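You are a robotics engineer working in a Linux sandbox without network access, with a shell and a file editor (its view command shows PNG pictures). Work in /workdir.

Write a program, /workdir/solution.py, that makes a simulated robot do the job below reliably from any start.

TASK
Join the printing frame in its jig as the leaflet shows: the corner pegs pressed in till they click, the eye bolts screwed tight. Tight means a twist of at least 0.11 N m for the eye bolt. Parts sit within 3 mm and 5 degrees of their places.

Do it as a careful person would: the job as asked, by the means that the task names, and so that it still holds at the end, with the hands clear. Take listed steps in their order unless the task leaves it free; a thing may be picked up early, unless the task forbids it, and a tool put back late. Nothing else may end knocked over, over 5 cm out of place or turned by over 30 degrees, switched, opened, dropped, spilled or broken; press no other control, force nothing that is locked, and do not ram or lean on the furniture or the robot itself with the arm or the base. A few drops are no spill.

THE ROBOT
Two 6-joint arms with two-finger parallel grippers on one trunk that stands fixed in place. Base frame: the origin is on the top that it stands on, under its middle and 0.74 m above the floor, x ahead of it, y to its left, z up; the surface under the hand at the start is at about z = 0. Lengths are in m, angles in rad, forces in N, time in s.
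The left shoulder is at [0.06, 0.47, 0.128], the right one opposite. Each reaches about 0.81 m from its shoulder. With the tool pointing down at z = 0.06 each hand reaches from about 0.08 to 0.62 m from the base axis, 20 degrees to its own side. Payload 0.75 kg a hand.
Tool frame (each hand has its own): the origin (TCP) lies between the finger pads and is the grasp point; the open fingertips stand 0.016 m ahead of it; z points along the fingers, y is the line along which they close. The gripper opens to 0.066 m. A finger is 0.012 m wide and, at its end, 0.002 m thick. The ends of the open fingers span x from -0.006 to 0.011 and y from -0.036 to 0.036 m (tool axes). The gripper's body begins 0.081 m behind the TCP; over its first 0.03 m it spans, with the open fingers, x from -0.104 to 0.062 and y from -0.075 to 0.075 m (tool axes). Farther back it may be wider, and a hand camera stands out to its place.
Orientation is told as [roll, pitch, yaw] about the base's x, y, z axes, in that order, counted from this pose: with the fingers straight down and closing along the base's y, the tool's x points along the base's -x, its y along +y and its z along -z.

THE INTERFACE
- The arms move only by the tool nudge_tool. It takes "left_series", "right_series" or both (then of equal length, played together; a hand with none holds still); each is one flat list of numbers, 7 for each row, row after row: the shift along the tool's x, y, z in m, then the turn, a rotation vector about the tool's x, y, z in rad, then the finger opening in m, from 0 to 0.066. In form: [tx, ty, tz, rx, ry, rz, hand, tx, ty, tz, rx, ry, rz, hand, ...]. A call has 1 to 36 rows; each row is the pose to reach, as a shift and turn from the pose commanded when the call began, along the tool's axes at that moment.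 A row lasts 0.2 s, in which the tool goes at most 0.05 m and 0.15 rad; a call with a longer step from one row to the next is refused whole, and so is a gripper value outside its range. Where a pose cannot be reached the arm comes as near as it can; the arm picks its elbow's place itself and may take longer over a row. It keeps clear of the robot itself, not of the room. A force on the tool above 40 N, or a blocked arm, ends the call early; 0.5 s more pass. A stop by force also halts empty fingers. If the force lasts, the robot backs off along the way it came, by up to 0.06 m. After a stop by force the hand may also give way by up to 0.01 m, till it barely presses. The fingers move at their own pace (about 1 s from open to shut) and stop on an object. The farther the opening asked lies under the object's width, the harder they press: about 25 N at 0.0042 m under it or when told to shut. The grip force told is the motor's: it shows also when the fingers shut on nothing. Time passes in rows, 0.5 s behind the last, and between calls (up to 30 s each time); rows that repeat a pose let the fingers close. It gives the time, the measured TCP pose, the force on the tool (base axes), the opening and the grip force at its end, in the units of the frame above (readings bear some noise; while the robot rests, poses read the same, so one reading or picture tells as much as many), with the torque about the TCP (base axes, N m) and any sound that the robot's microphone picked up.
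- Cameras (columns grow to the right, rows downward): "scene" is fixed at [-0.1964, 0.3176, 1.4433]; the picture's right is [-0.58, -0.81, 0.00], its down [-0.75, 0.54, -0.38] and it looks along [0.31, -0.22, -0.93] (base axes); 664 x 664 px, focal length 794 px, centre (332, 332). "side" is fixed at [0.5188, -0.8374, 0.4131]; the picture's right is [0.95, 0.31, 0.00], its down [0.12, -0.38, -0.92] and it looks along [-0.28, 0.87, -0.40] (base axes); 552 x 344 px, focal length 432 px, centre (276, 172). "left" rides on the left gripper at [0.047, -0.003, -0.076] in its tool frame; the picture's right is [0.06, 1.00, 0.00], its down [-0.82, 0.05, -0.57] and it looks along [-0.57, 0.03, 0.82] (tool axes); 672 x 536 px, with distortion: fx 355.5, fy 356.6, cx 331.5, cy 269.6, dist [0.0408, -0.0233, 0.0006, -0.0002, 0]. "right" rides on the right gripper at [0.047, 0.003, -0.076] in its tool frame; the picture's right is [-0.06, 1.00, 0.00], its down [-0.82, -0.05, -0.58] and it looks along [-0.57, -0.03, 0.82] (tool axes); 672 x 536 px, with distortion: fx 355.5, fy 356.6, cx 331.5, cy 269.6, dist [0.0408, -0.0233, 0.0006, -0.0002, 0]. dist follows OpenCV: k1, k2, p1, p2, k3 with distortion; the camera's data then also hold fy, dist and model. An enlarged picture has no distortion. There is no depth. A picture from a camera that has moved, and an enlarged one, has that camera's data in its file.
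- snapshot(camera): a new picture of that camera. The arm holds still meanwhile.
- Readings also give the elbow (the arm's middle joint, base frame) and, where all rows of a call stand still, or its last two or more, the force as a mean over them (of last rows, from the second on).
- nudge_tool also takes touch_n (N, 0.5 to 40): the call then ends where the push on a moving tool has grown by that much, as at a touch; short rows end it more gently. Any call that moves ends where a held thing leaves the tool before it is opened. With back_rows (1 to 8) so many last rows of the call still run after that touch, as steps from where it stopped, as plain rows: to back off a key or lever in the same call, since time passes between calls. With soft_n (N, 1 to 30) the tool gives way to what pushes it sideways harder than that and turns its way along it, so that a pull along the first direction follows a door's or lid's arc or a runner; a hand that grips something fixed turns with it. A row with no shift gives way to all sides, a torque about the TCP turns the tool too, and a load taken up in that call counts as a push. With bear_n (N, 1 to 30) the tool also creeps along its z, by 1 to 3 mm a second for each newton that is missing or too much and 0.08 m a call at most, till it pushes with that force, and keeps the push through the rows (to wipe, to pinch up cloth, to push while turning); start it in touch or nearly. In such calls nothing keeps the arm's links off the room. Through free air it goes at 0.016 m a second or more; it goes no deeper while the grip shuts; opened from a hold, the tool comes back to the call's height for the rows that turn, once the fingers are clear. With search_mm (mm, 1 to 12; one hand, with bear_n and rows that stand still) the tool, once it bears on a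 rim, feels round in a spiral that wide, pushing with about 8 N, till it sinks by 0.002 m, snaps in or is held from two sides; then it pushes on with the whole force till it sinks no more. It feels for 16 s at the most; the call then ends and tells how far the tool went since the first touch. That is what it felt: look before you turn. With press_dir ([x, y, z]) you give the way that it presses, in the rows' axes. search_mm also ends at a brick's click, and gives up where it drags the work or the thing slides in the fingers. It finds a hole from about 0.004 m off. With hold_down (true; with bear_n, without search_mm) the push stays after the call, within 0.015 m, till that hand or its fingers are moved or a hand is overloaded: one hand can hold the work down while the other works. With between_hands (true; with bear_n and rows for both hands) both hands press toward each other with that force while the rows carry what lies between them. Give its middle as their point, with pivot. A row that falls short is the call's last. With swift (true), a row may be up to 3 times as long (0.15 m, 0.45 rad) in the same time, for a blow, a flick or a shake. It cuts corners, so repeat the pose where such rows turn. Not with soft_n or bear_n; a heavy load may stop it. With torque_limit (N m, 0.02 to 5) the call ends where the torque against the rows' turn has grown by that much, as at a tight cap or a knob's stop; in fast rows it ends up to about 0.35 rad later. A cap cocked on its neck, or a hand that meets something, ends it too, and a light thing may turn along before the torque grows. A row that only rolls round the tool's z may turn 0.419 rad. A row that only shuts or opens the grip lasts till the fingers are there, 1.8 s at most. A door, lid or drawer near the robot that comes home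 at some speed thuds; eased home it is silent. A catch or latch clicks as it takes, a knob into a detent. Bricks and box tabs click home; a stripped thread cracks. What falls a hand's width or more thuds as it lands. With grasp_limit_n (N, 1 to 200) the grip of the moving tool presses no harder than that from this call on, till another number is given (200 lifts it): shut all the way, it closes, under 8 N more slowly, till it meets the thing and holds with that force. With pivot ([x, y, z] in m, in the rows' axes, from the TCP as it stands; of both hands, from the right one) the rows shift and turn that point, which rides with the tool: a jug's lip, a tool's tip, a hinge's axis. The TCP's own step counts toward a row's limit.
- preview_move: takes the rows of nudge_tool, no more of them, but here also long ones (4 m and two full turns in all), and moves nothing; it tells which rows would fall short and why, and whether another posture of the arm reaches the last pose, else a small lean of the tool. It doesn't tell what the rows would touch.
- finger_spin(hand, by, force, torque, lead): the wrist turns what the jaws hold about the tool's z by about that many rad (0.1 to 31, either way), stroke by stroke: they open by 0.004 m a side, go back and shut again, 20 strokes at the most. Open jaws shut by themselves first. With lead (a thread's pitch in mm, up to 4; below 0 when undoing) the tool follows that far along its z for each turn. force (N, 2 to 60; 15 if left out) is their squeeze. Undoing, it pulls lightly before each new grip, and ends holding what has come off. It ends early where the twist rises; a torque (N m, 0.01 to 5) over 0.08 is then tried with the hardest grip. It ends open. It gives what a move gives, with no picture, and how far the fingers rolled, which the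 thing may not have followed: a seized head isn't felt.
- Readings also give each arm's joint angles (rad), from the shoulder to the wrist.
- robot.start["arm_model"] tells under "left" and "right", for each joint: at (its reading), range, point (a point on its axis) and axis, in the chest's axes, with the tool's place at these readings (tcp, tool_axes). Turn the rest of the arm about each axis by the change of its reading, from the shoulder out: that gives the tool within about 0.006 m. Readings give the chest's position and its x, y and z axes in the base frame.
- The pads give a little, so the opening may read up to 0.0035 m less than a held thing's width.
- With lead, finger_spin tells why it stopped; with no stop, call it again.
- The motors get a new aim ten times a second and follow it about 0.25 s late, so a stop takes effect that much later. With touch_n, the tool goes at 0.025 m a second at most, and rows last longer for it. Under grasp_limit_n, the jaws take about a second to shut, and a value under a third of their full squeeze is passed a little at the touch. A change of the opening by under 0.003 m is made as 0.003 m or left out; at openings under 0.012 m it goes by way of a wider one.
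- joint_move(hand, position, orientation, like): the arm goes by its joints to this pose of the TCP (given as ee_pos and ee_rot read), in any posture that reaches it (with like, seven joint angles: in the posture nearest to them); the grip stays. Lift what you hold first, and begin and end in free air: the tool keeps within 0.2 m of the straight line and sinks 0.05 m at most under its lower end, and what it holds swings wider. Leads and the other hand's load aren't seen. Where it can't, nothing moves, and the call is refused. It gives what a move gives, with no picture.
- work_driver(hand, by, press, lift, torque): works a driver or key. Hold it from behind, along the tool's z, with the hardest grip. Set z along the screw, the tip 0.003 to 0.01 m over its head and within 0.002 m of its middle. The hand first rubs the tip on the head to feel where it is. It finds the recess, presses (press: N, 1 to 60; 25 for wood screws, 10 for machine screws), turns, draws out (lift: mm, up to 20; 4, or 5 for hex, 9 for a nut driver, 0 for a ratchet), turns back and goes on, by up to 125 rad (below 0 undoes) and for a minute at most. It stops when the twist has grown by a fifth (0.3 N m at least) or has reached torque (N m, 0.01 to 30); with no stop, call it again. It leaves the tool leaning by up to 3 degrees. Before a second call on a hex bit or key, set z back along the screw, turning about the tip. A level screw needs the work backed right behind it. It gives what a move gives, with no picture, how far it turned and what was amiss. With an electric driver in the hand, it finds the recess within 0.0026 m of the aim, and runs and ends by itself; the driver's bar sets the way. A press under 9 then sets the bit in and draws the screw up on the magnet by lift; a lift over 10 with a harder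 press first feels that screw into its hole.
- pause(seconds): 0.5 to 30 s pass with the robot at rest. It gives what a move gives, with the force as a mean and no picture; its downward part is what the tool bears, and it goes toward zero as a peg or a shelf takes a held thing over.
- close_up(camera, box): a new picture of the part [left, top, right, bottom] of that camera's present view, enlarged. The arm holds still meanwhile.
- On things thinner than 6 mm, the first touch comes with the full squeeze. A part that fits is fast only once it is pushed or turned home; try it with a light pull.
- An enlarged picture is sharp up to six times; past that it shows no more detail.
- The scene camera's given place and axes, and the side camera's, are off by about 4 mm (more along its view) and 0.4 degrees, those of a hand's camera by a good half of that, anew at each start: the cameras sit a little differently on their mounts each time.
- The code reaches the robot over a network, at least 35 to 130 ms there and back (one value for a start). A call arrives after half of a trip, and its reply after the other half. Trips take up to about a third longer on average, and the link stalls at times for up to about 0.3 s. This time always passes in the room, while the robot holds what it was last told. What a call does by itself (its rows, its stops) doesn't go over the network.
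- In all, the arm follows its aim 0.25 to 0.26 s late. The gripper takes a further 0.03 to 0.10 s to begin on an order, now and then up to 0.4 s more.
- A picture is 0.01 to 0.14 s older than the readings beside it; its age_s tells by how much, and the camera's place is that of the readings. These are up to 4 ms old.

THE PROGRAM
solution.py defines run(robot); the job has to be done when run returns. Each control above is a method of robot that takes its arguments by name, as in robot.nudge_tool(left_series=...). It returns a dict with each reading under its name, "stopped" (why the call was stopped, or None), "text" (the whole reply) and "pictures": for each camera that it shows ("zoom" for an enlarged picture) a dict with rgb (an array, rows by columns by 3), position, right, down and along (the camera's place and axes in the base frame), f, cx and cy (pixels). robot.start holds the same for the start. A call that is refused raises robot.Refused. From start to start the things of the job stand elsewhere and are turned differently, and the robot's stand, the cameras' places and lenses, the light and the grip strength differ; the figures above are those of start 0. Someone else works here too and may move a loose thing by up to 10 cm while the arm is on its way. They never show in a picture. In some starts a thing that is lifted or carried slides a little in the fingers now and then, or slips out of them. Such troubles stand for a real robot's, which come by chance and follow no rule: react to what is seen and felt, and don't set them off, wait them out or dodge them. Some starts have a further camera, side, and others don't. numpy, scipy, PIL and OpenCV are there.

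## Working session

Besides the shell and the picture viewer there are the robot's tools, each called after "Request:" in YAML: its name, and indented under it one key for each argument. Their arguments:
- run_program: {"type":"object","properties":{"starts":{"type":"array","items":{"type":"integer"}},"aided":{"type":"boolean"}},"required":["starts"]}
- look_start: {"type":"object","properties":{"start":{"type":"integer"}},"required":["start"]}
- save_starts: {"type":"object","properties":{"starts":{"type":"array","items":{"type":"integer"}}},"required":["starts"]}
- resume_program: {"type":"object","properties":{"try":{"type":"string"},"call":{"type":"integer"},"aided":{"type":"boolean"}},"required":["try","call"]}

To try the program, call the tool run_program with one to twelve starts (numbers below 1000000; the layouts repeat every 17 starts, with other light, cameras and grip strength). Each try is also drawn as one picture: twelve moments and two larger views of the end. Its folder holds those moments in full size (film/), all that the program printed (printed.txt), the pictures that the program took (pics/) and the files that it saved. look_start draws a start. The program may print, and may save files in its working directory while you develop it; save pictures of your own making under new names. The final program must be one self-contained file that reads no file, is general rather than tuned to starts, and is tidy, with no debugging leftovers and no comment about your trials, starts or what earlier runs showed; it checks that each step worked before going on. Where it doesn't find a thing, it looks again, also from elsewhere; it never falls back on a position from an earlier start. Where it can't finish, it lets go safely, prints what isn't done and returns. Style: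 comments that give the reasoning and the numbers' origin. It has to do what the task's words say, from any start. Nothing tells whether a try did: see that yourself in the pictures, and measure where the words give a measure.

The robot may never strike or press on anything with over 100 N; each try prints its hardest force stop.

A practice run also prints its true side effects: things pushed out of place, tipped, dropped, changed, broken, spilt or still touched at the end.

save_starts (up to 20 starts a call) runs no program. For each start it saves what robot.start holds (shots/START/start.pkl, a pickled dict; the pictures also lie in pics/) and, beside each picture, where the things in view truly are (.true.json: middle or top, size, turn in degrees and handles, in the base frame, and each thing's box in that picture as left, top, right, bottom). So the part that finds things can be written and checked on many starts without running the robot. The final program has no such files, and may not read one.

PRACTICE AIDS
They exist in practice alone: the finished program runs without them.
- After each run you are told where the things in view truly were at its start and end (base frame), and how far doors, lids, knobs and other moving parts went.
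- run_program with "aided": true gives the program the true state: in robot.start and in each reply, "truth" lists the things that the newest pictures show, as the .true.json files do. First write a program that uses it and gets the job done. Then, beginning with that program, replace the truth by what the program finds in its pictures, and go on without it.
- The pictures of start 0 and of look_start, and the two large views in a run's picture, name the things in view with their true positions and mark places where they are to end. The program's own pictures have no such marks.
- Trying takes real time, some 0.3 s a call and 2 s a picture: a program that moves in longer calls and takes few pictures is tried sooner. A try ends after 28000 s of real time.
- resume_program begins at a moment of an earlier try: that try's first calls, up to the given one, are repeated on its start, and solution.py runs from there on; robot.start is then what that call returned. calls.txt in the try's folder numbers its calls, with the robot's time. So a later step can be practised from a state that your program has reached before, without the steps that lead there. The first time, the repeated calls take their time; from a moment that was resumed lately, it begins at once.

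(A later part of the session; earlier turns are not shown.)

```bash
cd /workdir; ls -la dev dev/parts; wc -l dev/parts/*
```

```text
dev:
total 160
drwxr-xr-x 4 agent agent  4096 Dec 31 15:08 .
drwxr-xr-x 8 agent agent  4096 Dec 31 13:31 ..
drwxr-xr-x 2 agent agent  4096 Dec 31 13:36 __pycache__
-rw-r--r-- 1 agent agent   308 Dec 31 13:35 build.py
-rw-r--r-- 1 agent agent  1012 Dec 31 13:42 ed.py
-rw-r--r-- 1 agent agent  2962 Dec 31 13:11 kin0.py
-rw-r--r-- 1 agent agent 67117 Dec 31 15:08 lib.py
-rw-r--r-- 1 agent agent   604 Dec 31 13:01 mont.py
drwxr-xr-x 2 agent agent  4096 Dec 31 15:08 parts
-rwxr-xr-x 1 agent agent   124 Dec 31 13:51 py
-rw-r--r-- 1 agent agent   686 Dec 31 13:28 surv0.py
-rw-r--r-- 1 agent agent   832 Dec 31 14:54 t_cache.py
-rw-r--r-- 1 agent agent  1159 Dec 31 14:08 t_close.py
-rw-r--r-- 1 agent agent  2189 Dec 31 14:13 t_dims.py
-rw-r--r-- 1 agent agent  1957 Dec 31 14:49 t_find.py
-rw-r--r-- 1 agent agent   910 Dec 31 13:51 t_fing.py
-rw-r--r-- 1 agent agent  1916 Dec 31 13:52 t_fing2.py
-rw-r--r-- 1 agent agent   772 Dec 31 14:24 t_glint.py
-rw-r--r-- 1 agent agent  1856 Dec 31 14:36 t_loc.py
-rw-r--r-- 1 agent agent   533 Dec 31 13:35 t_map.py
-rw-r--r-- 1 agent agent  2084 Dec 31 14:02 t_mod.py
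-rw-r--r-- 1 agent agent   634 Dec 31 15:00 t_small.py
-rw-r--r-- 1 agent agent  1580 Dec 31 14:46 tools.py
-rw-r--r-- 1 agent agent  2498 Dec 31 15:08 x_bars.py

dev/parts:
total 100
drwxr-xr-x 2 agent agent  4096 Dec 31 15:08 .
drwxr-xr-x 4 agent agent  4096 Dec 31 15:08 ..
-rw-r--r-- 1 agent agent   232 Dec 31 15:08 a_head.py
-rw-r--r-- 1 agent agent  4286 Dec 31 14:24 b_geom.py
-rw-r--r-- 1 agent agent  7635 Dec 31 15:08 c_vision.py
-rw-r--r-- 1 agent agent 22038 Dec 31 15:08 d_shapes.py
-rw-r--r-- 1 agent agent  9297 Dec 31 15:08 e_find.py
-rw-r--r-- 1 agent agent  4404 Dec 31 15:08 f_locate.py
-rw-r--r-- 1 agent agent  4190 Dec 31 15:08 g_room.py
-rw-r--r-- 1 agent agent 12352 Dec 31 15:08 h_arm.py
-rw-r--r-- 1 agent agent  2683 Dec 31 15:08 i_job.py
   11 dev/parts/a_head.py
  123 dev/parts/b_geom.py
  167 dev/parts/c_vision.py
  410 dev/parts/d_shapes.py
  181 dev/parts/e_find.py
   87 dev/parts/f_locate.py
   84 dev/parts/g_room.py
  249 dev/parts/h_arm.py
   61 dev/parts/i_job.py
 1373 total
```

```bash
cd /workdir/dev; cat parts/a_head.py parts/b_geom.py parts/c_vision.py
```

```text
"""Join the printing frame in its jig."""
import copy
import functools
import itertools

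import cv2
import numpy as np
from scipy import ndimage
from scipy.optimize import least_squares
from scipy.spatial.transform import Rotation


# ---------------------------------------------------------------- poses and kinematics

X, Y, Z = np.eye(3)
DOWN = np.diag([-1.0, 1.0, -1.0])  # the tool's axes at roll = pitch = yaw = 0
inv, norm, rad = np.linalg.inv, np.linalg.norm, np.radians


def unit(v):
    return v / np.maximum(norm(v, axis=-1, keepdims=True), 1e-12)


def wrap(angle, period=2 * np.pi):
    return (angle + period / 2) % period - period / 2


def turn(vector):
    return cv2.Rodrigues(np.asarray(vector, float))[0]


def rotvec(R):
    return Rotation.from_matrix(R[:3, :3]).as_rotvec()


def pose(R=np.eye(3), p=(0, 0, 0)):
    T = np.eye(4)
    T[:3, :3], T[:3, 3] = R, p
    return T


def shift(p):
    return pose(p=p)


def flat(x, y, z, yaw):
    return pose(turn(Z * yaw), (x, y, z))


def heading(v):
    return np.arctan2(v[1], v[0])


def between(a, b):
    return np.arctan2(norm(np.cross(a, b)), np.dot(a, b))


def swing(a, b):
    """The shortest turn that takes direction a to direction b."""
    return turn(unit(np.cross(a, b)) * between(a, b))


def carry(T, points):
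    return np.asarray(points) @ T[:3, :3].T + T[:3, 3]


def nudged(T, step):
    """T shifted by step[:3] and turned about its own origin by step[3:], in the outer axes."""
    return pose(turn(step[3:]) @ T[:3, :3], T[:3, 3] + step[:3])


def gap(A, B):
    """The step for which nudged(A, step) is B."""
    return np.r_[B[:3, 3] - A[:3, 3], rotvec(B[:3, :3] @ A[:3, :3].T)]


class Chain:
    """One arm's kinematics: waist, shoulder, elbow, then a roll-pitch-roll wrist.

    Lengths and ranges come from robot.start["arm_model"]. Its third joint is a dummy, and the
    left arm counts its three rolling joints the other way round; here both arms count alike.
    """
    REAL = [0, 1, 3, 4, 5, 6]

    def __init__(self, model, chest):
        points = np.array(model["point"])[self.REAL] + chest
        mirror = np.sign(model["axis"][0][2])
        self.sign = np.array([mirror, 1, 1, mirror, 1, mirror])
        q = self.joints(model["at"])
        self.low, self.high = np.array(model["range"])[self.REAL].T
        self.shoulder = points[1]
        self.upper = (turn(Z * q[0]) @ turn(Y * q[1])).T @ (points[2] - points[1]) * (1, 0, 1)
        self.fore = norm(points[4] - points[2])
        self.hand = norm(np.add(model["tcp"], chest) - points[4])

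    def joints(self, reading):
        return np.array(reading)[self.REAL] * self.sign

    def frames(self, q):
        """The tool's pose, a point on each joint's axis, and the axes."""
        waist = turn(Z * q[0])
        elbow = self.shoulder + waist @ turn(Y * q[1]) @ self.upper
        fore = waist @ turn(Y * (q[1] + q[2] - np.pi / 2)) @ turn(X * q[3])
        wrist = elbow + fore[:, 0] * self.fore
        R = fore @ turn(Y * q[4]) @ turn(X * q[5]) @ turn(Y * np.pi / 2)
        points = np.array([self.shoulder, self.shoulder, elbow, wrist, wrist, wrist])
        axes = np.array([Z, waist[:, 1], waist[:, 1], fore[:, 0], fore[:, 1], R[:, 2]])
        return pose(R, wrist + R[:, 2] * self.hand), points, axes

    def tool(self, q):
        return self.frames(q)[0]

    def solve(self, T, near=None):
        """Joint angles for the tool pose T (elbow up), or None if it is too far away.

        With near, the wrist's angles are those next to it, even beyond a joint's range.
        """
        wrist = T[:3, 3] - T[:3, 2] * self.hand - self.shoulder
        out, far, upper = np.hypot(*wrist[:2]), norm(wrist), norm(self.upper)
        cosine = (upper ** 2 + far ** 2 - self.fore ** 2) / (2 * upper * far)
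        if abs(cosine) > 1:
            return None
        lean = np.arctan2(out, wrist[2]) - np.arccos(cosine)
        shoulder = lean - np.arctan2(self.upper[0], self.upper[2])
        pitch = np.arctan2(out - upper * np.sin(lean), wrist[2] - upper * np.cos(lean))
        fore = turn(Z * heading(wrist)) @ turn(Y * (pitch - np.pi / 2))
        M = fore.T @ T[:3, :3] @ turn(-Y * np.pi / 2)
        q = np.array([heading(wrist), shoulder, pitch - shoulder, np.arctan2(M[1, 0], -M[2, 0]),
                      np.arccos(np.clip(M[0, 0], -1, 1)), np.arctan2(M[0, 1], M[0, 2])])
        return q if near is None else near + wrap(q - near)

    def margin(self, q):
        return min((q - self.low).min(), (self.high - q).min())


# ---------------------------------------------------------------- pictures

def blur(image, sigma):
    return cv2.GaussianBlur(image, (0, 0), sigma)


def disc(radius):
    return cv2.getStructuringElement(cv2.MORPH_ELLIPSE, (2 * int(radius) + 1,) * 2)


def grow(mask, radius):
    return cv2.dilate(mask.astype(np.uint8), disc(radius)) > 0


def shrink(mask, radius):
    return cv2.erode(mask.astype(np.uint8), disc(radius)) > 0


def ground_grid(low, high, cell, z=0.0):
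    """Points of a level plane; as a picture, its columns follow x and its rows y."""
    x, y = np.meshgrid(np.arange(low[0], high[0], cell, dtype=np.float32),
                       np.arange(low[1], high[1], cell, dtype=np.float32))
    return np.stack([x, y, np.full_like(x, z)], -1)


class View:
    """A pinhole picture and the pose of its camera. hidden marks pixels that the robot covers."""

    def __init__(self, rgb, focal, centre, T):
        self.rgb, self.focal, self.centre, self.T = rgb, focal, np.asarray(centre, float), T
        self.hidden = np.zeros(rgb.shape[:2], np.uint8)

    @classmethod
    def of(cls, picture):
        # The given centre counts from the picture's corner, arrays from the first pixel's middle.
        f, centre = picture["f"], np.array([picture["cx"], picture["cy"]]) - 0.5
        axes = np.array([picture["right"], picture["down"], picture["along"]]).T
        T = pose(Rotation.from_matrix(axes).as_matrix(), picture["position"])
        view = cls(np.ascontiguousarray(picture["rgb"]), f, centre, T)
        if picture.get("dist") is not None:
            K = np.array([[f, 0, centre[0]], [0, f, centre[1]], [0, 0, 1]])
            lens = K.copy()
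            lens[1, 1] = picture.get("fy", f)
            maps = cv2.initUndistortRectifyMap(lens, np.array(picture["dist"], float), None, K,
                                               view.hidden.shape[::-1], cv2.CV_32FC1)
            view.rgb = cv2.remap(view.rgb, *maps, cv2.INTER_CUBIC, borderMode=cv2.BORDER_REPLICATE)
            view.hidden = cv2.remap(view.hidden, *maps, cv2.INTER_NEAREST, borderValue=1)
        return view

    @property
    def eye(self):
        return self.T[:3, 3]

    def project(self, points):
        local = (np.asarray(points) - self.eye) @ self.T[:3, :3]
        return local[..., :2] / np.maximum(local[..., 2:], 1e-3) * self.focal + self.centre

    def on_plane(self, pixels, z):
        xy = (np.asarray(pixels, float) - self.centre) / self.focal
        rays = xy @ self.T[:3, :2].T + self.T[:3, 2]
        return self.eye + rays * (z - self.eye[2]) / np.minimum(rays[..., 2:], -1e-3)

    def scale(self, point):
        """Pixels to the metre at that point."""
        return self.focal / max((point - self.eye) @ self.T[:3, 2], 0.02)

    def sample(self, pixels):
        """Colours at a 2-D array of pixel positions, and which of them are really seen."""
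        pixels = np.clip(pixels, -9, 9999).astype(np.float32)
        colours = cv2.remap(self.rgb, pixels, None, cv2.INTER_LINEAR,
                            borderMode=cv2.BORDER_REPLICATE)
        hidden = cv2.remap(self.hidden, pixels, None, cv2.INTER_NEAREST, borderValue=1)
        return colours.astype(np.float32), hidden == 0

    def without(self, bodies, margin=0):
        view = copy.copy(self)
        view.hidden = self.hidden.copy()
        view.hide(bodies, margin)
        return view

    def softened(self, sigma):
        """A copy that may be sampled sparsely without aliasing."""
        view = copy.copy(self)
        if sigma > 0.6:
            view.rgb = blur(self.rgb, sigma)
        return view

    def look_at(self, points):
        return self.sample(self.project(points))

    def hide(self, bodies, margin=0):
        """Mark what convex bodies (each given by its corners) cover."""
        for corners in bodies:
            depth = (corners - self.eye) @ self.T[:3, 2] - 0.01
            front, back = depth > 0, depth <= 0
            if not front.any():
                continue
            # What lies behind the camera is cut off, 1 cm ahead of it.
            share = (depth[front, None] / (depth[front, None] - depth[back]))[..., None]
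            cut = corners[front, None] * (1 - share) + corners[back] * share
            pixels = self.project(np.vstack([corners[front], cut.reshape(-1, 3)]))
            hull = cv2.convexHull(np.clip(pixels, -3e4, 3e4).round().astype(np.int32))
            cv2.fillConvexPoly(self.hidden, hull, 1)
            if margin:
                cv2.polylines(self.hidden, [hull], True, 1, 2 * margin)


def plan_view(eye, low, high, cell):
    """A blank view from the same eye, looking straight down, to paste several pictures into."""
    size = np.ceil(np.subtract(high, low) / cell).astype(int)
    centre = ((eye[0] - low[0]) / cell, (high[1] - eye[1]) / cell)
    view = View(np.zeros((size[1], size[0], 3), np.uint8), eye[2] / cell, centre,
                pose(np.diag([1.0, -1.0, -1.0]), eye))
    view.hidden[:] = 1
    return view


def paste(plan, view):
    """Both share one eye, so a homography maps one on the other whatever the depth."""
    rows, columns = view.hidden.shape
    corners = np.float32([[0, 0], [columns, 0], [columns, rows], [0, rows]])
    H = cv2.getPerspectiveTransform(corners, np.float32(plan.project(view.on_plane(corners, 0))))
    size = plan.hidden.shape[::-1]
    seen = shrink(cv2.warpPerspective(1 - view.hidden, H, size, flags=cv2.INTER_NEAREST), 2)
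    plan.rgb[seen] = cv2.warpPerspective(view.rgb, H, size, flags=cv2.INTER_CUBIC)[seen]
    plan.hidden[seen] = 0


def grain(colours, usable):
    """The fine pattern of a surface, free of exposure, colour cast and soft shadows.

    Band-passed logarithms of brightness and of two colour ratios; tanh keeps a few hard edges
    from outvoting the faint streaks and paint spots.
    """
    r, g, b = np.moveaxis(np.log(colours + 8), -1, 0)
    weight = usable.astype(np.float32)
    channels = np.stack([(r + g + b) / 3, 1.5 * (r - g), (r + g) / 2 - b], -1) * weight[..., None]
    fine, wide = (blur(channels, s) / (blur(weight, s)[..., None] + 1e-3) for s in (1.0, 5.0))
    return np.tanh((fine - wide) / 0.06) * weight[..., None]


def match_patches(first, second, usable, reach, half=18, stride=18):
    """Where patches of first lie in second: (row, column, shift, sharpness of the peak)."""
    found = []
    share = cv2.blur(usable.astype(np.float32), (2 * half + 1,) * 2)
    edge = half + reach
    for i in range(edge, len(first) - edge, stride):
        for j in range(edge, first.shape[1] - edge, stride):
            if share[i, j] < 0.65 or not usable[i, j]:
                continue
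            score = cv2.matchTemplate(second[i - edge:i + edge + 1, j - edge:j + edge + 1],
                                      first[i - half:i + half + 1, j - half:j + half + 1],
                                      cv2.TM_CCORR_NORMED)
            _, best, _, (u, v) = cv2.minMaxLoc(score)
            if best < 0.4 or min(u, v) == 0 or max(u, v) == 2 * reach:
                continue
            s = score[v - 1:v + 2, u - 1:u + 2].astype(float)
            cross = (s[0, 2] + s[2, 0] - s[0, 0] - s[2, 2]) / 4
            bend = np.array([[2 * best - s[1, 0] - s[1, 2], cross],
                             [cross, 2 * best - s[0, 1] - s[2, 1]]])
            if np.linalg.det(bend) > 1e-6:
                slope = np.array([s[1, 2] - s[1, 0], s[2, 1] - s[0, 1]]) / 2
                offset = np.array([u, v]) - reach + np.clip(np.linalg.solve(bend, slope), -1, 1)
                found.append((i, j, offset, np.linalg.cholesky(bend / (1.1 - best)).T))
    return found
```

```bash
cd /workdir/dev; cat parts/d_shapes.py
```

```text
# ---------------------------------------------------------------- shapes, and fitting them
# Each solid gives its distance field and the edges that an eye may see, as rows of
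# [point, direction of the edge, direction out of the solid], all in the thing's own axes.

def circle(count):
    angle = (np.arange(count) + 0.5) * 2 * np.pi / count
    return np.stack([np.cos(angle), np.sin(angle), 0 * angle], 1)


def line_edge(a, b, outward, spacing):
    count = max(2, int(norm(np.subtract(b, a)) / spacing))
    points = a + np.outer((np.arange(count) + 0.5) / count, np.subtract(b, a))
    return np.c_[points, np.tile(np.r_[unit(np.subtract(b, a)), outward], (count, 1))]


def box_corners(low, high):
    return np.array([[x, y, z] for x in (low[0], high[0]) for y in (low[1], high[1])
                     for z in (low[2], high[2])], float)


class Block:
    """Only the edges of its top are used: those at its foot drown in contact shadow."""

    def __init__(self, a, b, sides=(X, -X, Y, -Y)):
        self.middle, self.half = np.add(a, b) / 2, np.abs(np.subtract(b, a)) / 2
        self.corners = box_corners(a, b)
        rows = []
        for side in sides:
            centre, along = self.middle + (side + Z) * self.half, np.cross(Z, side) * self.half
            rows.append(line_edge(centre - along, centre + along, side, 0.004))
        self.rows = np.vstack(rows)

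    def distance(self, points):
        d = np.abs(points - self.middle) - self.half
        return norm(np.maximum(d, 0), axis=-1) + np.minimum(d.max(-1), 0)

    def edges(self, eye):
        return self.rows


class Rod:
    """A convex body of revolution about z, given by its profile as (z, radius) pairs."""

    def __init__(self, *profile):
        self.z, self.r = np.array(profile).T
        self.corners = np.vstack([circle(12) * r + Z * z for z, r in profile])
        # The faces from bottom to top: their normals as (outward, upward), and their offsets.
        self.faces = np.vstack([(0, -1), unit(np.c_[np.diff(self.z), -np.diff(self.r)]), (0, 1)])
        self.offsets = (self.faces * np.c_[self.r, self.z][np.r_[0, :len(self.z)]]).sum(1)

    def distance(self, points):
        section = np.stack([np.hypot(points[..., 0], points[..., 1]), points[..., 2]], -1)
        return (section @ self.faces.T - self.offsets).max(-1)

    def skin(self, spacing):
        return revolved([(self.z[0], 0), *zip(self.z, self.r), (self.z[-1], 0)], spacing)

    def edges(self, eye):
        rows, aside = [], np.hypot(*eye[:2])
        for k, (z, r) in enumerate(zip(self.z, self.r)):
            # A rim is outline where just one of its two faces is turned to the eye.
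            n, faces = circle(int(r / 0.00022)), self.faces[k:k + 2]
            facing = np.outer(n @ eye, faces[:, 0]) + eye[2] * faces[:, 1] > self.offsets[k:k + 2]
            n = n[facing[:, 0] != facing[:, 1]]
            rows.append(np.c_[n * r + Z * z, np.cross(Z, n), n * faces[:, 0].sum() + Z * faces[:, 1].sum()])
            grazing = self.offsets[k] - eye[2] * faces[0, 1]
            if k and z - self.z[k - 1] > 0.002 and abs(grazing) < aside * faces[0, 0]:
                for way in (-1, 1):
                    n = turn(Z * (heading(eye) + way * np.arccos(grazing / aside / faces[0, 0])))[:, 0]
                    rows.append(line_edge(n * self.r[k - 1] + Z * self.z[k - 1], n * r + Z * z,
                                          n * faces[0, 0] + Z * faces[0, 1], 0.0013))
        return np.vstack(rows)


class Ring:
    """A torus in the x-z plane."""

    def __init__(self, height, radius, wire):
        self.middle, self.radius, self.wire = Z * height, radius, wire
        rim = self.middle + circle(12)[:, [0, 2, 1]] * (radius + wire)
        self.corners = np.vstack([rim + Y * wire, rim - Y * wire])

    def distance(self, points):
        p = points - self.middle
        return np.hypot(np.hypot(p[..., 0], p[..., 2]) - self.radius, p[..., 1]) - self.wire

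    def skin(self, spacing):
        section = circle(20)[np.r_[:20, 0], 1::-1] * self.wire + (0, self.radius)
        return revolved(section, spacing)[:, [0, 2, 1, 3, 5, 4]] + np.r_[self.middle, 0, 0, 0]


class Shape:
    """Solids, round holes in their tops as (x, y, z, radius), and whether it is all black."""

    def __init__(self, solids, holes=(), black=False):
        self.solids, self.black = solids, black
        self.holes = np.array(holes, float).reshape(-1, 4)
        self.corners = np.vstack([solid.corners for solid in solids])
        self.middle = (self.corners.min(0) + self.corners.max(0)) / 2
        self.radius = norm(self.corners - self.middle, axis=1).max()
        spread = np.vstack([self.corners * (share, 1, 1) for share in (1, 0.8, 0.5, 0.2)])
        self.balls = np.c_[spread, np.zeros(len(spread))]  # points all over it, for collisions

    def distance(self, points):
        return np.min([solid.distance(points) for solid in self.solids], 0)

    def edges(self, eye):
        """Visible edges; a last column is 1 where the inner side is known to be the darker."""
        rows = np.vstack([solid.edges(eye) for solid in self.solids])
        rows = np.c_[rows, np.full(len(rows), float(self.black))]
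        n = circle(20)
        rows = np.vstack([rows] + [np.c_[hole[:3] + n * hole[3], np.cross(Z, n), n, np.ones(20)]
                                   for hole in self.holes])
        steps = np.r_[0, np.geomspace(0.001, 0.04, 14)]
        if self.black:  # black on black doesn't show either
            steps = np.r_[steps, -steps]
        sight = rows[:, :3] + steps[:, None, None] * unit(eye - rows[:, :3])
        return rows[self.distance(sight).min(0) > -0.0002]

    def fit(self, start, views, slack):
        return fit_edges(self, start, views, slack)


ROUGH, FINE = 0.001, 0.0005  # pixel sizes for seeking and for fitting small parts


class Cutout(View):
    """The part of a view round a point, resampled to cell metres a pixel.

    Its pattern is what stands out from a median of the given width: that keeps a narrower thing
    but takes away the ground and the straight edges of bigger ones. Its unit is contrast, a
    difference of logarithms, and larger differences count for little more.
    """

    def __init__(self, view, middle, radius, cell, width, contrast):
        self.cell, zoom, half = cell, view.scale(middle) * cell, int(radius / cell)
        pixels = view.project(middle) + ground_grid((-half, -half), (half, half), 1)[..., :2] * zoom
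        self.seen = view.sample(pixels)[1]
        colours = np.mean([view.sample(pixels + 0.4 * zoom * way[:2])[0] for way in circle(4)], 0)
        super().__init__(colours, view.focal / zoom, (view.centre - pixels[0, 0]) / zoom, view.T)
        # Hidden pixels become black and white in turn, which leaves a median alone.
        chequer = np.indices(colours.shape)[:2].sum(0) % 2 * 255
        ground = cv2.medianBlur(np.where(self.seen[..., None], colours, chequer).astype(np.uint8),
                                int(width / cell) | 1)
        r, g, b = np.moveaxis(np.log((colours + 8) / (ground + 8.0)), -1, 0)
        pattern = np.stack([(r + g + b) / 3, 1.5 * (r - g), (r + g) / 2 - b], -1)
        self.pattern = np.tanh(pattern / contrast).astype(np.float32) * self.seen[..., None]


def revolved(profile, spacing):
    """Rows of [point, normal times area] all over a body of revolution about z."""
    rows = []
    for a, b in zip(np.array(profile), np.array(profile)[1:]):
        steps = int(np.ceil(norm(b - a) / spacing))
        for z, r in a + np.outer(np.arange(steps) + 0.5, b - a) / steps:
            n = circle(int(np.ceil(2 * np.pi * r / spacing)))
            dz, dr = (b - a) / steps * 2 * np.pi * r / len(n)
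            rows.append(np.c_[n * r + Z * z, n * dz - Z * dr])
    return np.vstack(rows)


class SmallPart(Shape):
    """A peg or a bolt. It may lie any way, so it is sought by drawing it whole, in a few kinds
    of shading, and comparing their best blend with the picture."""

    def __init__(self, solids):
        super().__init__(solids, black=True)
        self.skins = {}
        for cell in (ROUGH, FINE):
            skin = np.vstack([solid.skin(0.8 * cell) for solid in solids])
            self.skins[cell] = skin[self.distance(skin[:, :3]) > -0.0002]

    def lying(self, head, yaw, rise=0.0, roll=0.0):
        """Its pose on its side, with its head toward yaw and raised by rise more than usual."""
        R = turn(Z * yaw) @ turn(-Y * (self.RISE + rise)) @ np.array([Y, Z, X]).T @ turn(Z * roll)
        return pose(R, head) @ shift(-Z * self.HEAD)

    def shadings(self, T, cutout, soft):
        """Pictures of it: plain, the shank alone, sky over ground, the ceiling lamp's glint
        (also moved either way), and the shadow round it."""
        skin, size = self.skins[cutout.cell], len(cutout.seen)
        sight = unit(cutout.eye - carry(T, self.middle))
        skin = skin[skin[:, 3:] @ (sight @ T[:3, :3]) > 0]
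        points, area, shank = carry(T, skin[:, :3]), skin[:, 3:] @ T[:3, :3].T, skin[:, 2] < self.SHANK
        u, v = np.clip(cutout.project(points).round(), 0, size - 1).astype(int).T
        at, near = v * size + u, points @ sight
        nearest = np.full(size * size, -np.inf)
        np.maximum.at(nearest, at, near)
        cover = area @ sight / cutout.cell ** 2 * (near > nearest[at] - 0.003)
        normal = unit(area)
        mirrored = 2 * (normal @ sight)[:, None] * normal - sight
        glint = (1 - 0.5 * shank) / (1 + np.exp((0.8 - mirrored[:, 2]) / 0.06))
        kinds = [1, shank, mirrored[:, 2], glint, glint * mirrored[:, 0], glint * mirrored[:, 1]]
        layers = np.stack([np.bincount(at, cover * kind, size * size) for kind in kinds], -1)
        layers = blur(layers.reshape(size, size, -1).astype(np.float32), soft)
        shadow = blur(layers[..., 0], 0.002 / cutout.cell) * (1 - layers[..., 0])
        return np.dstack([layers, shadow])[..., self.SHADINGS]

    def search(self, view, poses, reach, count):
        """Slide each of the poses across the view by up to reach; gives those that suit it best."""
        cutout = Cutout(view, carry(poses[0], Z * self.HEAD), self.HEAD + 0.004 + reach, ROUGH,
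                        *self.BACKDROP)
        n, ranked = int(reach / ROUGH), []
        for T in poses:
            layers = self.shadings(T, cutout, 1)[n:-n, n:-n]
            table = layers.reshape(-1, layers.shape[2])
            whiten = inv(np.linalg.cholesky(table.T @ table + 2 * np.eye(table.shape[1]))).T
            score = sum(cv2.matchTemplate(channel, layer, cv2.TM_CCORR) ** 2
                        for layer in cv2.split(np.ascontiguousarray(layers @ whiten, np.float32))
                        for channel in cv2.split(cutout.pattern))
            _, best, _, at = cv2.minMaxLoc(score)
            ranked.append((best, shift(view.T[:3, :2] @ np.subtract(at, n) * ROUGH) @ T))
        return [T for _, T in sorted(ranked, key=lambda entry: -entry[0])[:count]]

    def find(self, views, head, leaning):
        """Its best pose with its head within a centimetre of that point, and that pose's merit."""
        poses = [self.lying(head, yaw, *lean) for yaw in rad(range(0, 360, 15))
                 for lean in (self.LEANS if leaning else [(0, 0)])]
        slack = np.array([0.003, 0.003, 0.001, 0.07, 0.07, 0.2]) * (3 if leaning else 1)
        fits = [self.fit(T, views, slack) for view in views for T in self.search(view, poses, 0.01, 3)]
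        return max(fits, key=lambda fit: fit[1])[:2]


class Peg(SmallPart):
    SHANK, HEAD, LENGTH, GRIP = 0.022, 0.028, 0.034, 0.018  # from its tip; the head's width
    RISE, HEAD_HEIGHT = rad(11), 0.010  # as it lies on its tip and its head's rim
    BACKDROP, SHADINGS = (0.05, (1.0, 0.22, 0.5)), [0, 3]
    LEANS = [(-0.7, 0), (-0.35, 0), (0.4, 0), (-rad(101), 0)]

    def __init__(self):
        super().__init__([Rod((0, 0.004), (0.001, 0.0049), (0.024, 0.0049)),
                          Rod((0.022, 0.0089), (0.033, 0.0089), (0.034, 0.008))])

    def fit(self, start, views, slack):
        """Black plastic has a crisp outline. A merit of 1 (80 % of it met) leaves no doubt.

        The fit may settle on the shadow's edge instead, so a poor one is begun again near by.
        """
        fits = []
        for step in (np.zeros(3), *circle(6) @ views[0].T[:3, :3].T * 0.0025):
            T, met, sighted = fit_edges(self, start, views, slack, first=step)
            fits.append((T, met / 0.8 * min(1, sighted / 0.5), sighted))
            if fits[-1][1] > 1.1:
                break
        return max(fits, key=lambda fit: fit[1])


class EyeBolt(SmallPart):
    SHANK, HEAD, LENGTH, GRIP = 0.0135, 0.0317, 0.046, 0.028  # from its tip; the eye's width
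    RISE, HEAD_HEIGHT = rad(-10), 0.0066  # as it lies on its collar and its eye
    BACKDROP, SHADINGS = (0.015, 0.3), list(range(7))
    LEANS = [(rise, roll) for rise in (-0.7, -0.3, 0.1, 0.5) for roll in (-1, -0.5, 0, 0.5, 1, 1.6)]

    def __init__(self):
        super().__init__([Rod((0, 0.0025), (0.015, 0.0025)), Rod((0.0135, 0.0074), (0.0193, 0.0054)),
                          Ring(self.HEAD, 0.0112, 0.0029)])

    def fit(self, start, views, slack):
        """Polished steel mirrors the bench, so its outline fades and its glints pose as edges:
        it is fitted by drawing, too. A merit of 1 (half the pattern explained) leaves no doubt."""
        basis = np.diag(slack) if np.ndim(slack) == 1 else np.asarray(slack)
        centred, back = start @ shift(self.middle), shift(-self.middle)
        cutouts = [Cutout(view, centred[:3, 3], 0.03, FINE, *self.BACKDROP) for view in views]
        x = np.zeros(basis.shape[1])
        probes = np.diag(0.0004 / norm(basis.T * (1, 1, 1, 0.015, 0.015, 0.015), axis=1))
        for soft in (3, 3, 2, 2, 1.5, 1.2):
            information, pull, left, total = np.eye(len(x)), -x, 1e-9, 1e-9
            for cutout in cutouts:
                drawn = [self.shadings(nudged(centred, basis @ (x + step)) @ back, cutout, soft)
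                         for step in (0 * x, *probes, *-probes)]
                near = grow(drawn[0][..., 0] > 0.2, 6) & cutout.seen
                layers, pattern = drawn[0][near], blur(cutout.pattern, soft - 0.5)[near]
                solve = np.linalg.solve(layers.T @ layers + 2 * np.eye(layers.shape[1]), layers.T)
                blend = solve @ pattern
                miss = pattern - layers @ blend
                J = np.stack([(a[near] - b[near]) @ blend / (2 * size) for a, b, size
                              in zip(drawn[1:], drawn[1 + len(x):], probes.diagonal())])
                J = (J - 0.7 * layers @ (solve @ J)).reshape(len(x), -1)
                # The pattern is good to 0.2, and some 25 neighbouring pixels share their errors.
                w = 1 / (1 + (miss.ravel() / 0.3) ** 2) / (25 * 0.2 ** 2)
                information, pull = information + J * w @ J.T, pull + J * w @ miss.ravel()
                left, total = left + (miss ** 2 + 0.005).sum(), total + (pattern ** 2 + 0.005).sum()
            x += np.linalg.solve(information, pull)
        T = nudged(centred, basis @ x) @ back
        sighted = np.mean([c.look_at(carry(T, self.skins[ROUGH][None, :, :3]))[1] for c in views])
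        return T, (1 - left / total) / 0.5 * min(1, sighted / 0.75) ** 2, sighted


def edge_field(rgb, hidden):
    """Edge directions as complex numbers of the doubled angle, faint and strong ones alike."""
    logs = np.log(blur(rgb.astype(np.float32), 0.9) + 15)
    slope = cv2.Sobel(logs, -1, 1, 0) + 1j * cv2.Sobel(logs, -1, 0, 1)
    field = (slope ** 2).sum(-1) * ~grow(hidden, 2)
    return field / (np.abs(field) + 0.15)


def seek_edges(view, points, along, outward, polar, reach):
    """Look for the best colour step across each edge, up to reach pixels to either side.

    Gives the pixel found, the edge's normal in the picture, the step's strength (0 where
    there is none) and whether the edge is in sight at all.
    """
    pixels = view.project(points)
    normal = unit(view.project(points + along * 1e-4) - pixels)[:, ::-1] * (1, -1)
    facing = ((view.project(points + outward * 1e-4) - pixels) * normal).sum(1)
    normal *= np.where(facing < 0, -1, 1)[:, None]
    offsets = np.arange(-np.ceil(reach) - 2, np.ceil(reach) + 2.1, 0.5)
    across = pixels[:, None] + offsets[:, None] * normal[:, None]
    colours, seen = view.sample(across)
    for way in (-1.2, 1.2):  # three scan lines side by side tame the sensor's grain
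        colours += view.sample(across + way * (normal[:, ::-1] * (1, -1))[:, None])[0]
    slope = ndimage.gaussian_filter1d(np.log(colours + 60), 1.6, axis=1, order=1)
    strength = np.where(polar[:, None] > 0, slope.sum(-1) / np.sqrt(3), norm(slope, axis=-1))
    peak = (strength >= np.roll(strength, 1, 1)) & (strength > np.roll(strength, -1, 1))
    peak &= ndimage.minimum_filter1d(seen, 7, axis=1) & (np.abs(offsets) <= reach)
    merit = np.where(peak, strength, 0)
    k = np.clip((np.minimum(merit, 0.2) * np.exp(-(offsets / reach) ** 2)).argmax(1), 1,
                len(offsets) - 2)
    i = np.arange(len(k))
    a, b, c = strength[i, k - 1], strength[i, k], strength[i, k + 1]
    offset = offsets[k] + 0.25 * np.clip((c - a) / np.maximum(2 * b - a - c, 1e-6), -1, 1)
    middle = len(offsets) // 2
    return pixels + offset[:, None] * normal, normal, merit[i, k], seen[:, middle - 3:middle + 4].all(1)


def fit_edges(shape, start, views, slack, reaches=(0.003, 0.002, 0.0012, 0.0008, 0.0008), first=(0, 0, 0)):
    """Pull a shape's edges onto the pictures' edges, looking less far (reaches, m) each round.

    slack is how far the pose may be from start (one sigma): a 6 x n matrix whose columns are
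    steps of the shape's middle as for nudged(), or just its diagonal. Gives the pose, the share
    of the edges in sight that were met, and the share that is in sight.
    """
    basis = np.diag(slack) if np.ndim(slack) == 1 else np.asarray(slack)
    centred, back = start @ shift(shape.middle), shift(-shape.middle)
    x = np.linalg.solve(basis[:3].T @ basis[:3] + 1e-6 * np.eye(basis.shape[1]), basis[:3].T @ first)
    for reach in reaches:
        T = nudged(centred, basis @ x) @ back
        middle, rows, sighted, total = carry(T, shape.middle), [], 0, 0
        for view in views:
            edges = shape.edges(carry(inv(T), view.eye))
            points, scale = carry(T, edges[:, :3]), view.scale(middle)
            found, normal, strength, seen = seek_edges(
                view, points, edges[:, 3:6] @ T[:3, :3].T, edges[:, 6:9] @ T[:3, :3].T,
                edges[:, 9], max(reach * scale, 2.0))
            pixels = view.project(points)
            pull = np.stack([((view.project(points + 1e-5 * axis) - pixels) * normal).sum(1)
                             for axis in np.eye(3)], 1) / 1e-5
            miss = ((found - pixels) * normal).sum(1)
            # An edge is good to half a pixel, and the model to a quarter of a millimetre.
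            noise = np.hypot(0.5, 0.00025 * scale)
            block = np.c_[np.c_[pull, np.cross(points - middle, pull)] @ basis, miss] / noise
            weight = np.clip((strength - 0.008) / 0.02, 0, 1) * seen
            rows.append(np.c_[block, weight])
            sighted, total = sighted + seen.sum(), total + len(seen)
        rows = np.vstack(rows)
        J, miss, weight = rows[:, :-2], rows[:, -2], rows[:, -1]
        step = np.zeros_like(x)
        for width in (max(1.5, reach / 0.0005), max(1.5, reach / 0.001), max(1.2, reach / 0.0015)):
            # Neighbouring edge points share their errors, so four count as one.
            w = 0.25 * weight / (1 + ((miss - J @ step) / width) ** 2) ** 2
            step = np.linalg.solve(J.T @ (J * w[:, None]) + np.eye(len(x)), J.T @ (w * miss) - x)
        x += step
    met = (weight * (np.abs(miss - J @ step) < 1.5)).sum()
    return nudged(centred, basis @ x) @ back, met / max(sighted, 1), sighted / max(total, 1)


# The parts, measured in enlarged pictures. Bars, holders and the jig have their origin under
# their middle and their length along x; pegs and bolts have it at their tip and z to their head.
BOARD, STOP, BAR, LAP, WIDTH = 0.012, 0.028, 0.024, 0.012, 0.030
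HOLE = 0.0055


def long_bar(inserts):
    ends = [Block((way * 0.09, -0.015, 0), (way * 0.12, 0.015, LAP), (way * X, Y, -Y))
            for way in (1, -1)]
    return Shape([Block((-0.09, -0.015, 0), (0.09, 0.015, BAR))] + ends,
                 [(x, 0, LAP, HOLE) for x in (0.105, -0.105)]
                 + [(x, 0, BAR, 0.0035) for x in inserts])


def jig_shape():
    solids = [Block((-0.145, -0.115, 0), (0.145, 0.115, BOARD))]
    for corner in box_corners((-1, -1, 1), (1, 1, 1))[::2]:
        x, y = corner[0] * X, corner[1] * Y
        solids += [Block(corner * (0.121, 0.045, BOARD), corner * (0.133, 0.103, STOP), (x, y, -y)),
                   Block(corner * (0.075, 0.091, BOARD), corner * (0.121, 0.103, STOP), (-x, y))]
    return Shape(solids)


SHAPES = {
    "pale bar": long_bar(()),
    "dark bar": long_bar((0.05, -0.05)),
    "short bar": Shape([Block((-0.09, -0.015, LAP), (0.09, 0.015, BAR)),
                        Block((-0.06, -0.015, 0), (0.06, 0.015, BAR), (Y,))],
                       [(x, 0, BAR, HOLE) for x in (0.075, -0.075)]),
    "peg holder": Shape([Block((-0.1, -0.02, 0), (0.1, 0.02, 0.03))],
                        [(x, 0, 0.03, 0.0058) for x in (0.075, -0.075, 0.025, -0.025)]),
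    "bolt holder": Shape([Block((-0.06, -0.02, 0), (0.06, 0.02, 0.024))],
                         [(x, 0, 0.024, 0.0038) for x in (0.0325, -0.0325)]),
    "peg": Peg(),
    "bolt": EyeBolt(),
    "jig": jig_shape(),
    # Obstacles, drawn generously. The leaflet's y runs up its face; the mast leans back.
    "leaflet": Shape([Block((-0.225, 0, -0.012), (0.225, 0.345, 0.002))]),
    "mast": Shape([Rod((0, 0.065), (0.1, 0.065), (0.6, 0.05))]),
    "stand": Shape([Rod((0, 0.12), (0.02, 0.12)), Rod((0, 0.085), (0.16, 0.085))]),
    "clutter": Shape([Rod((0, 0.075), (0.1, 0.075))]),
}
```

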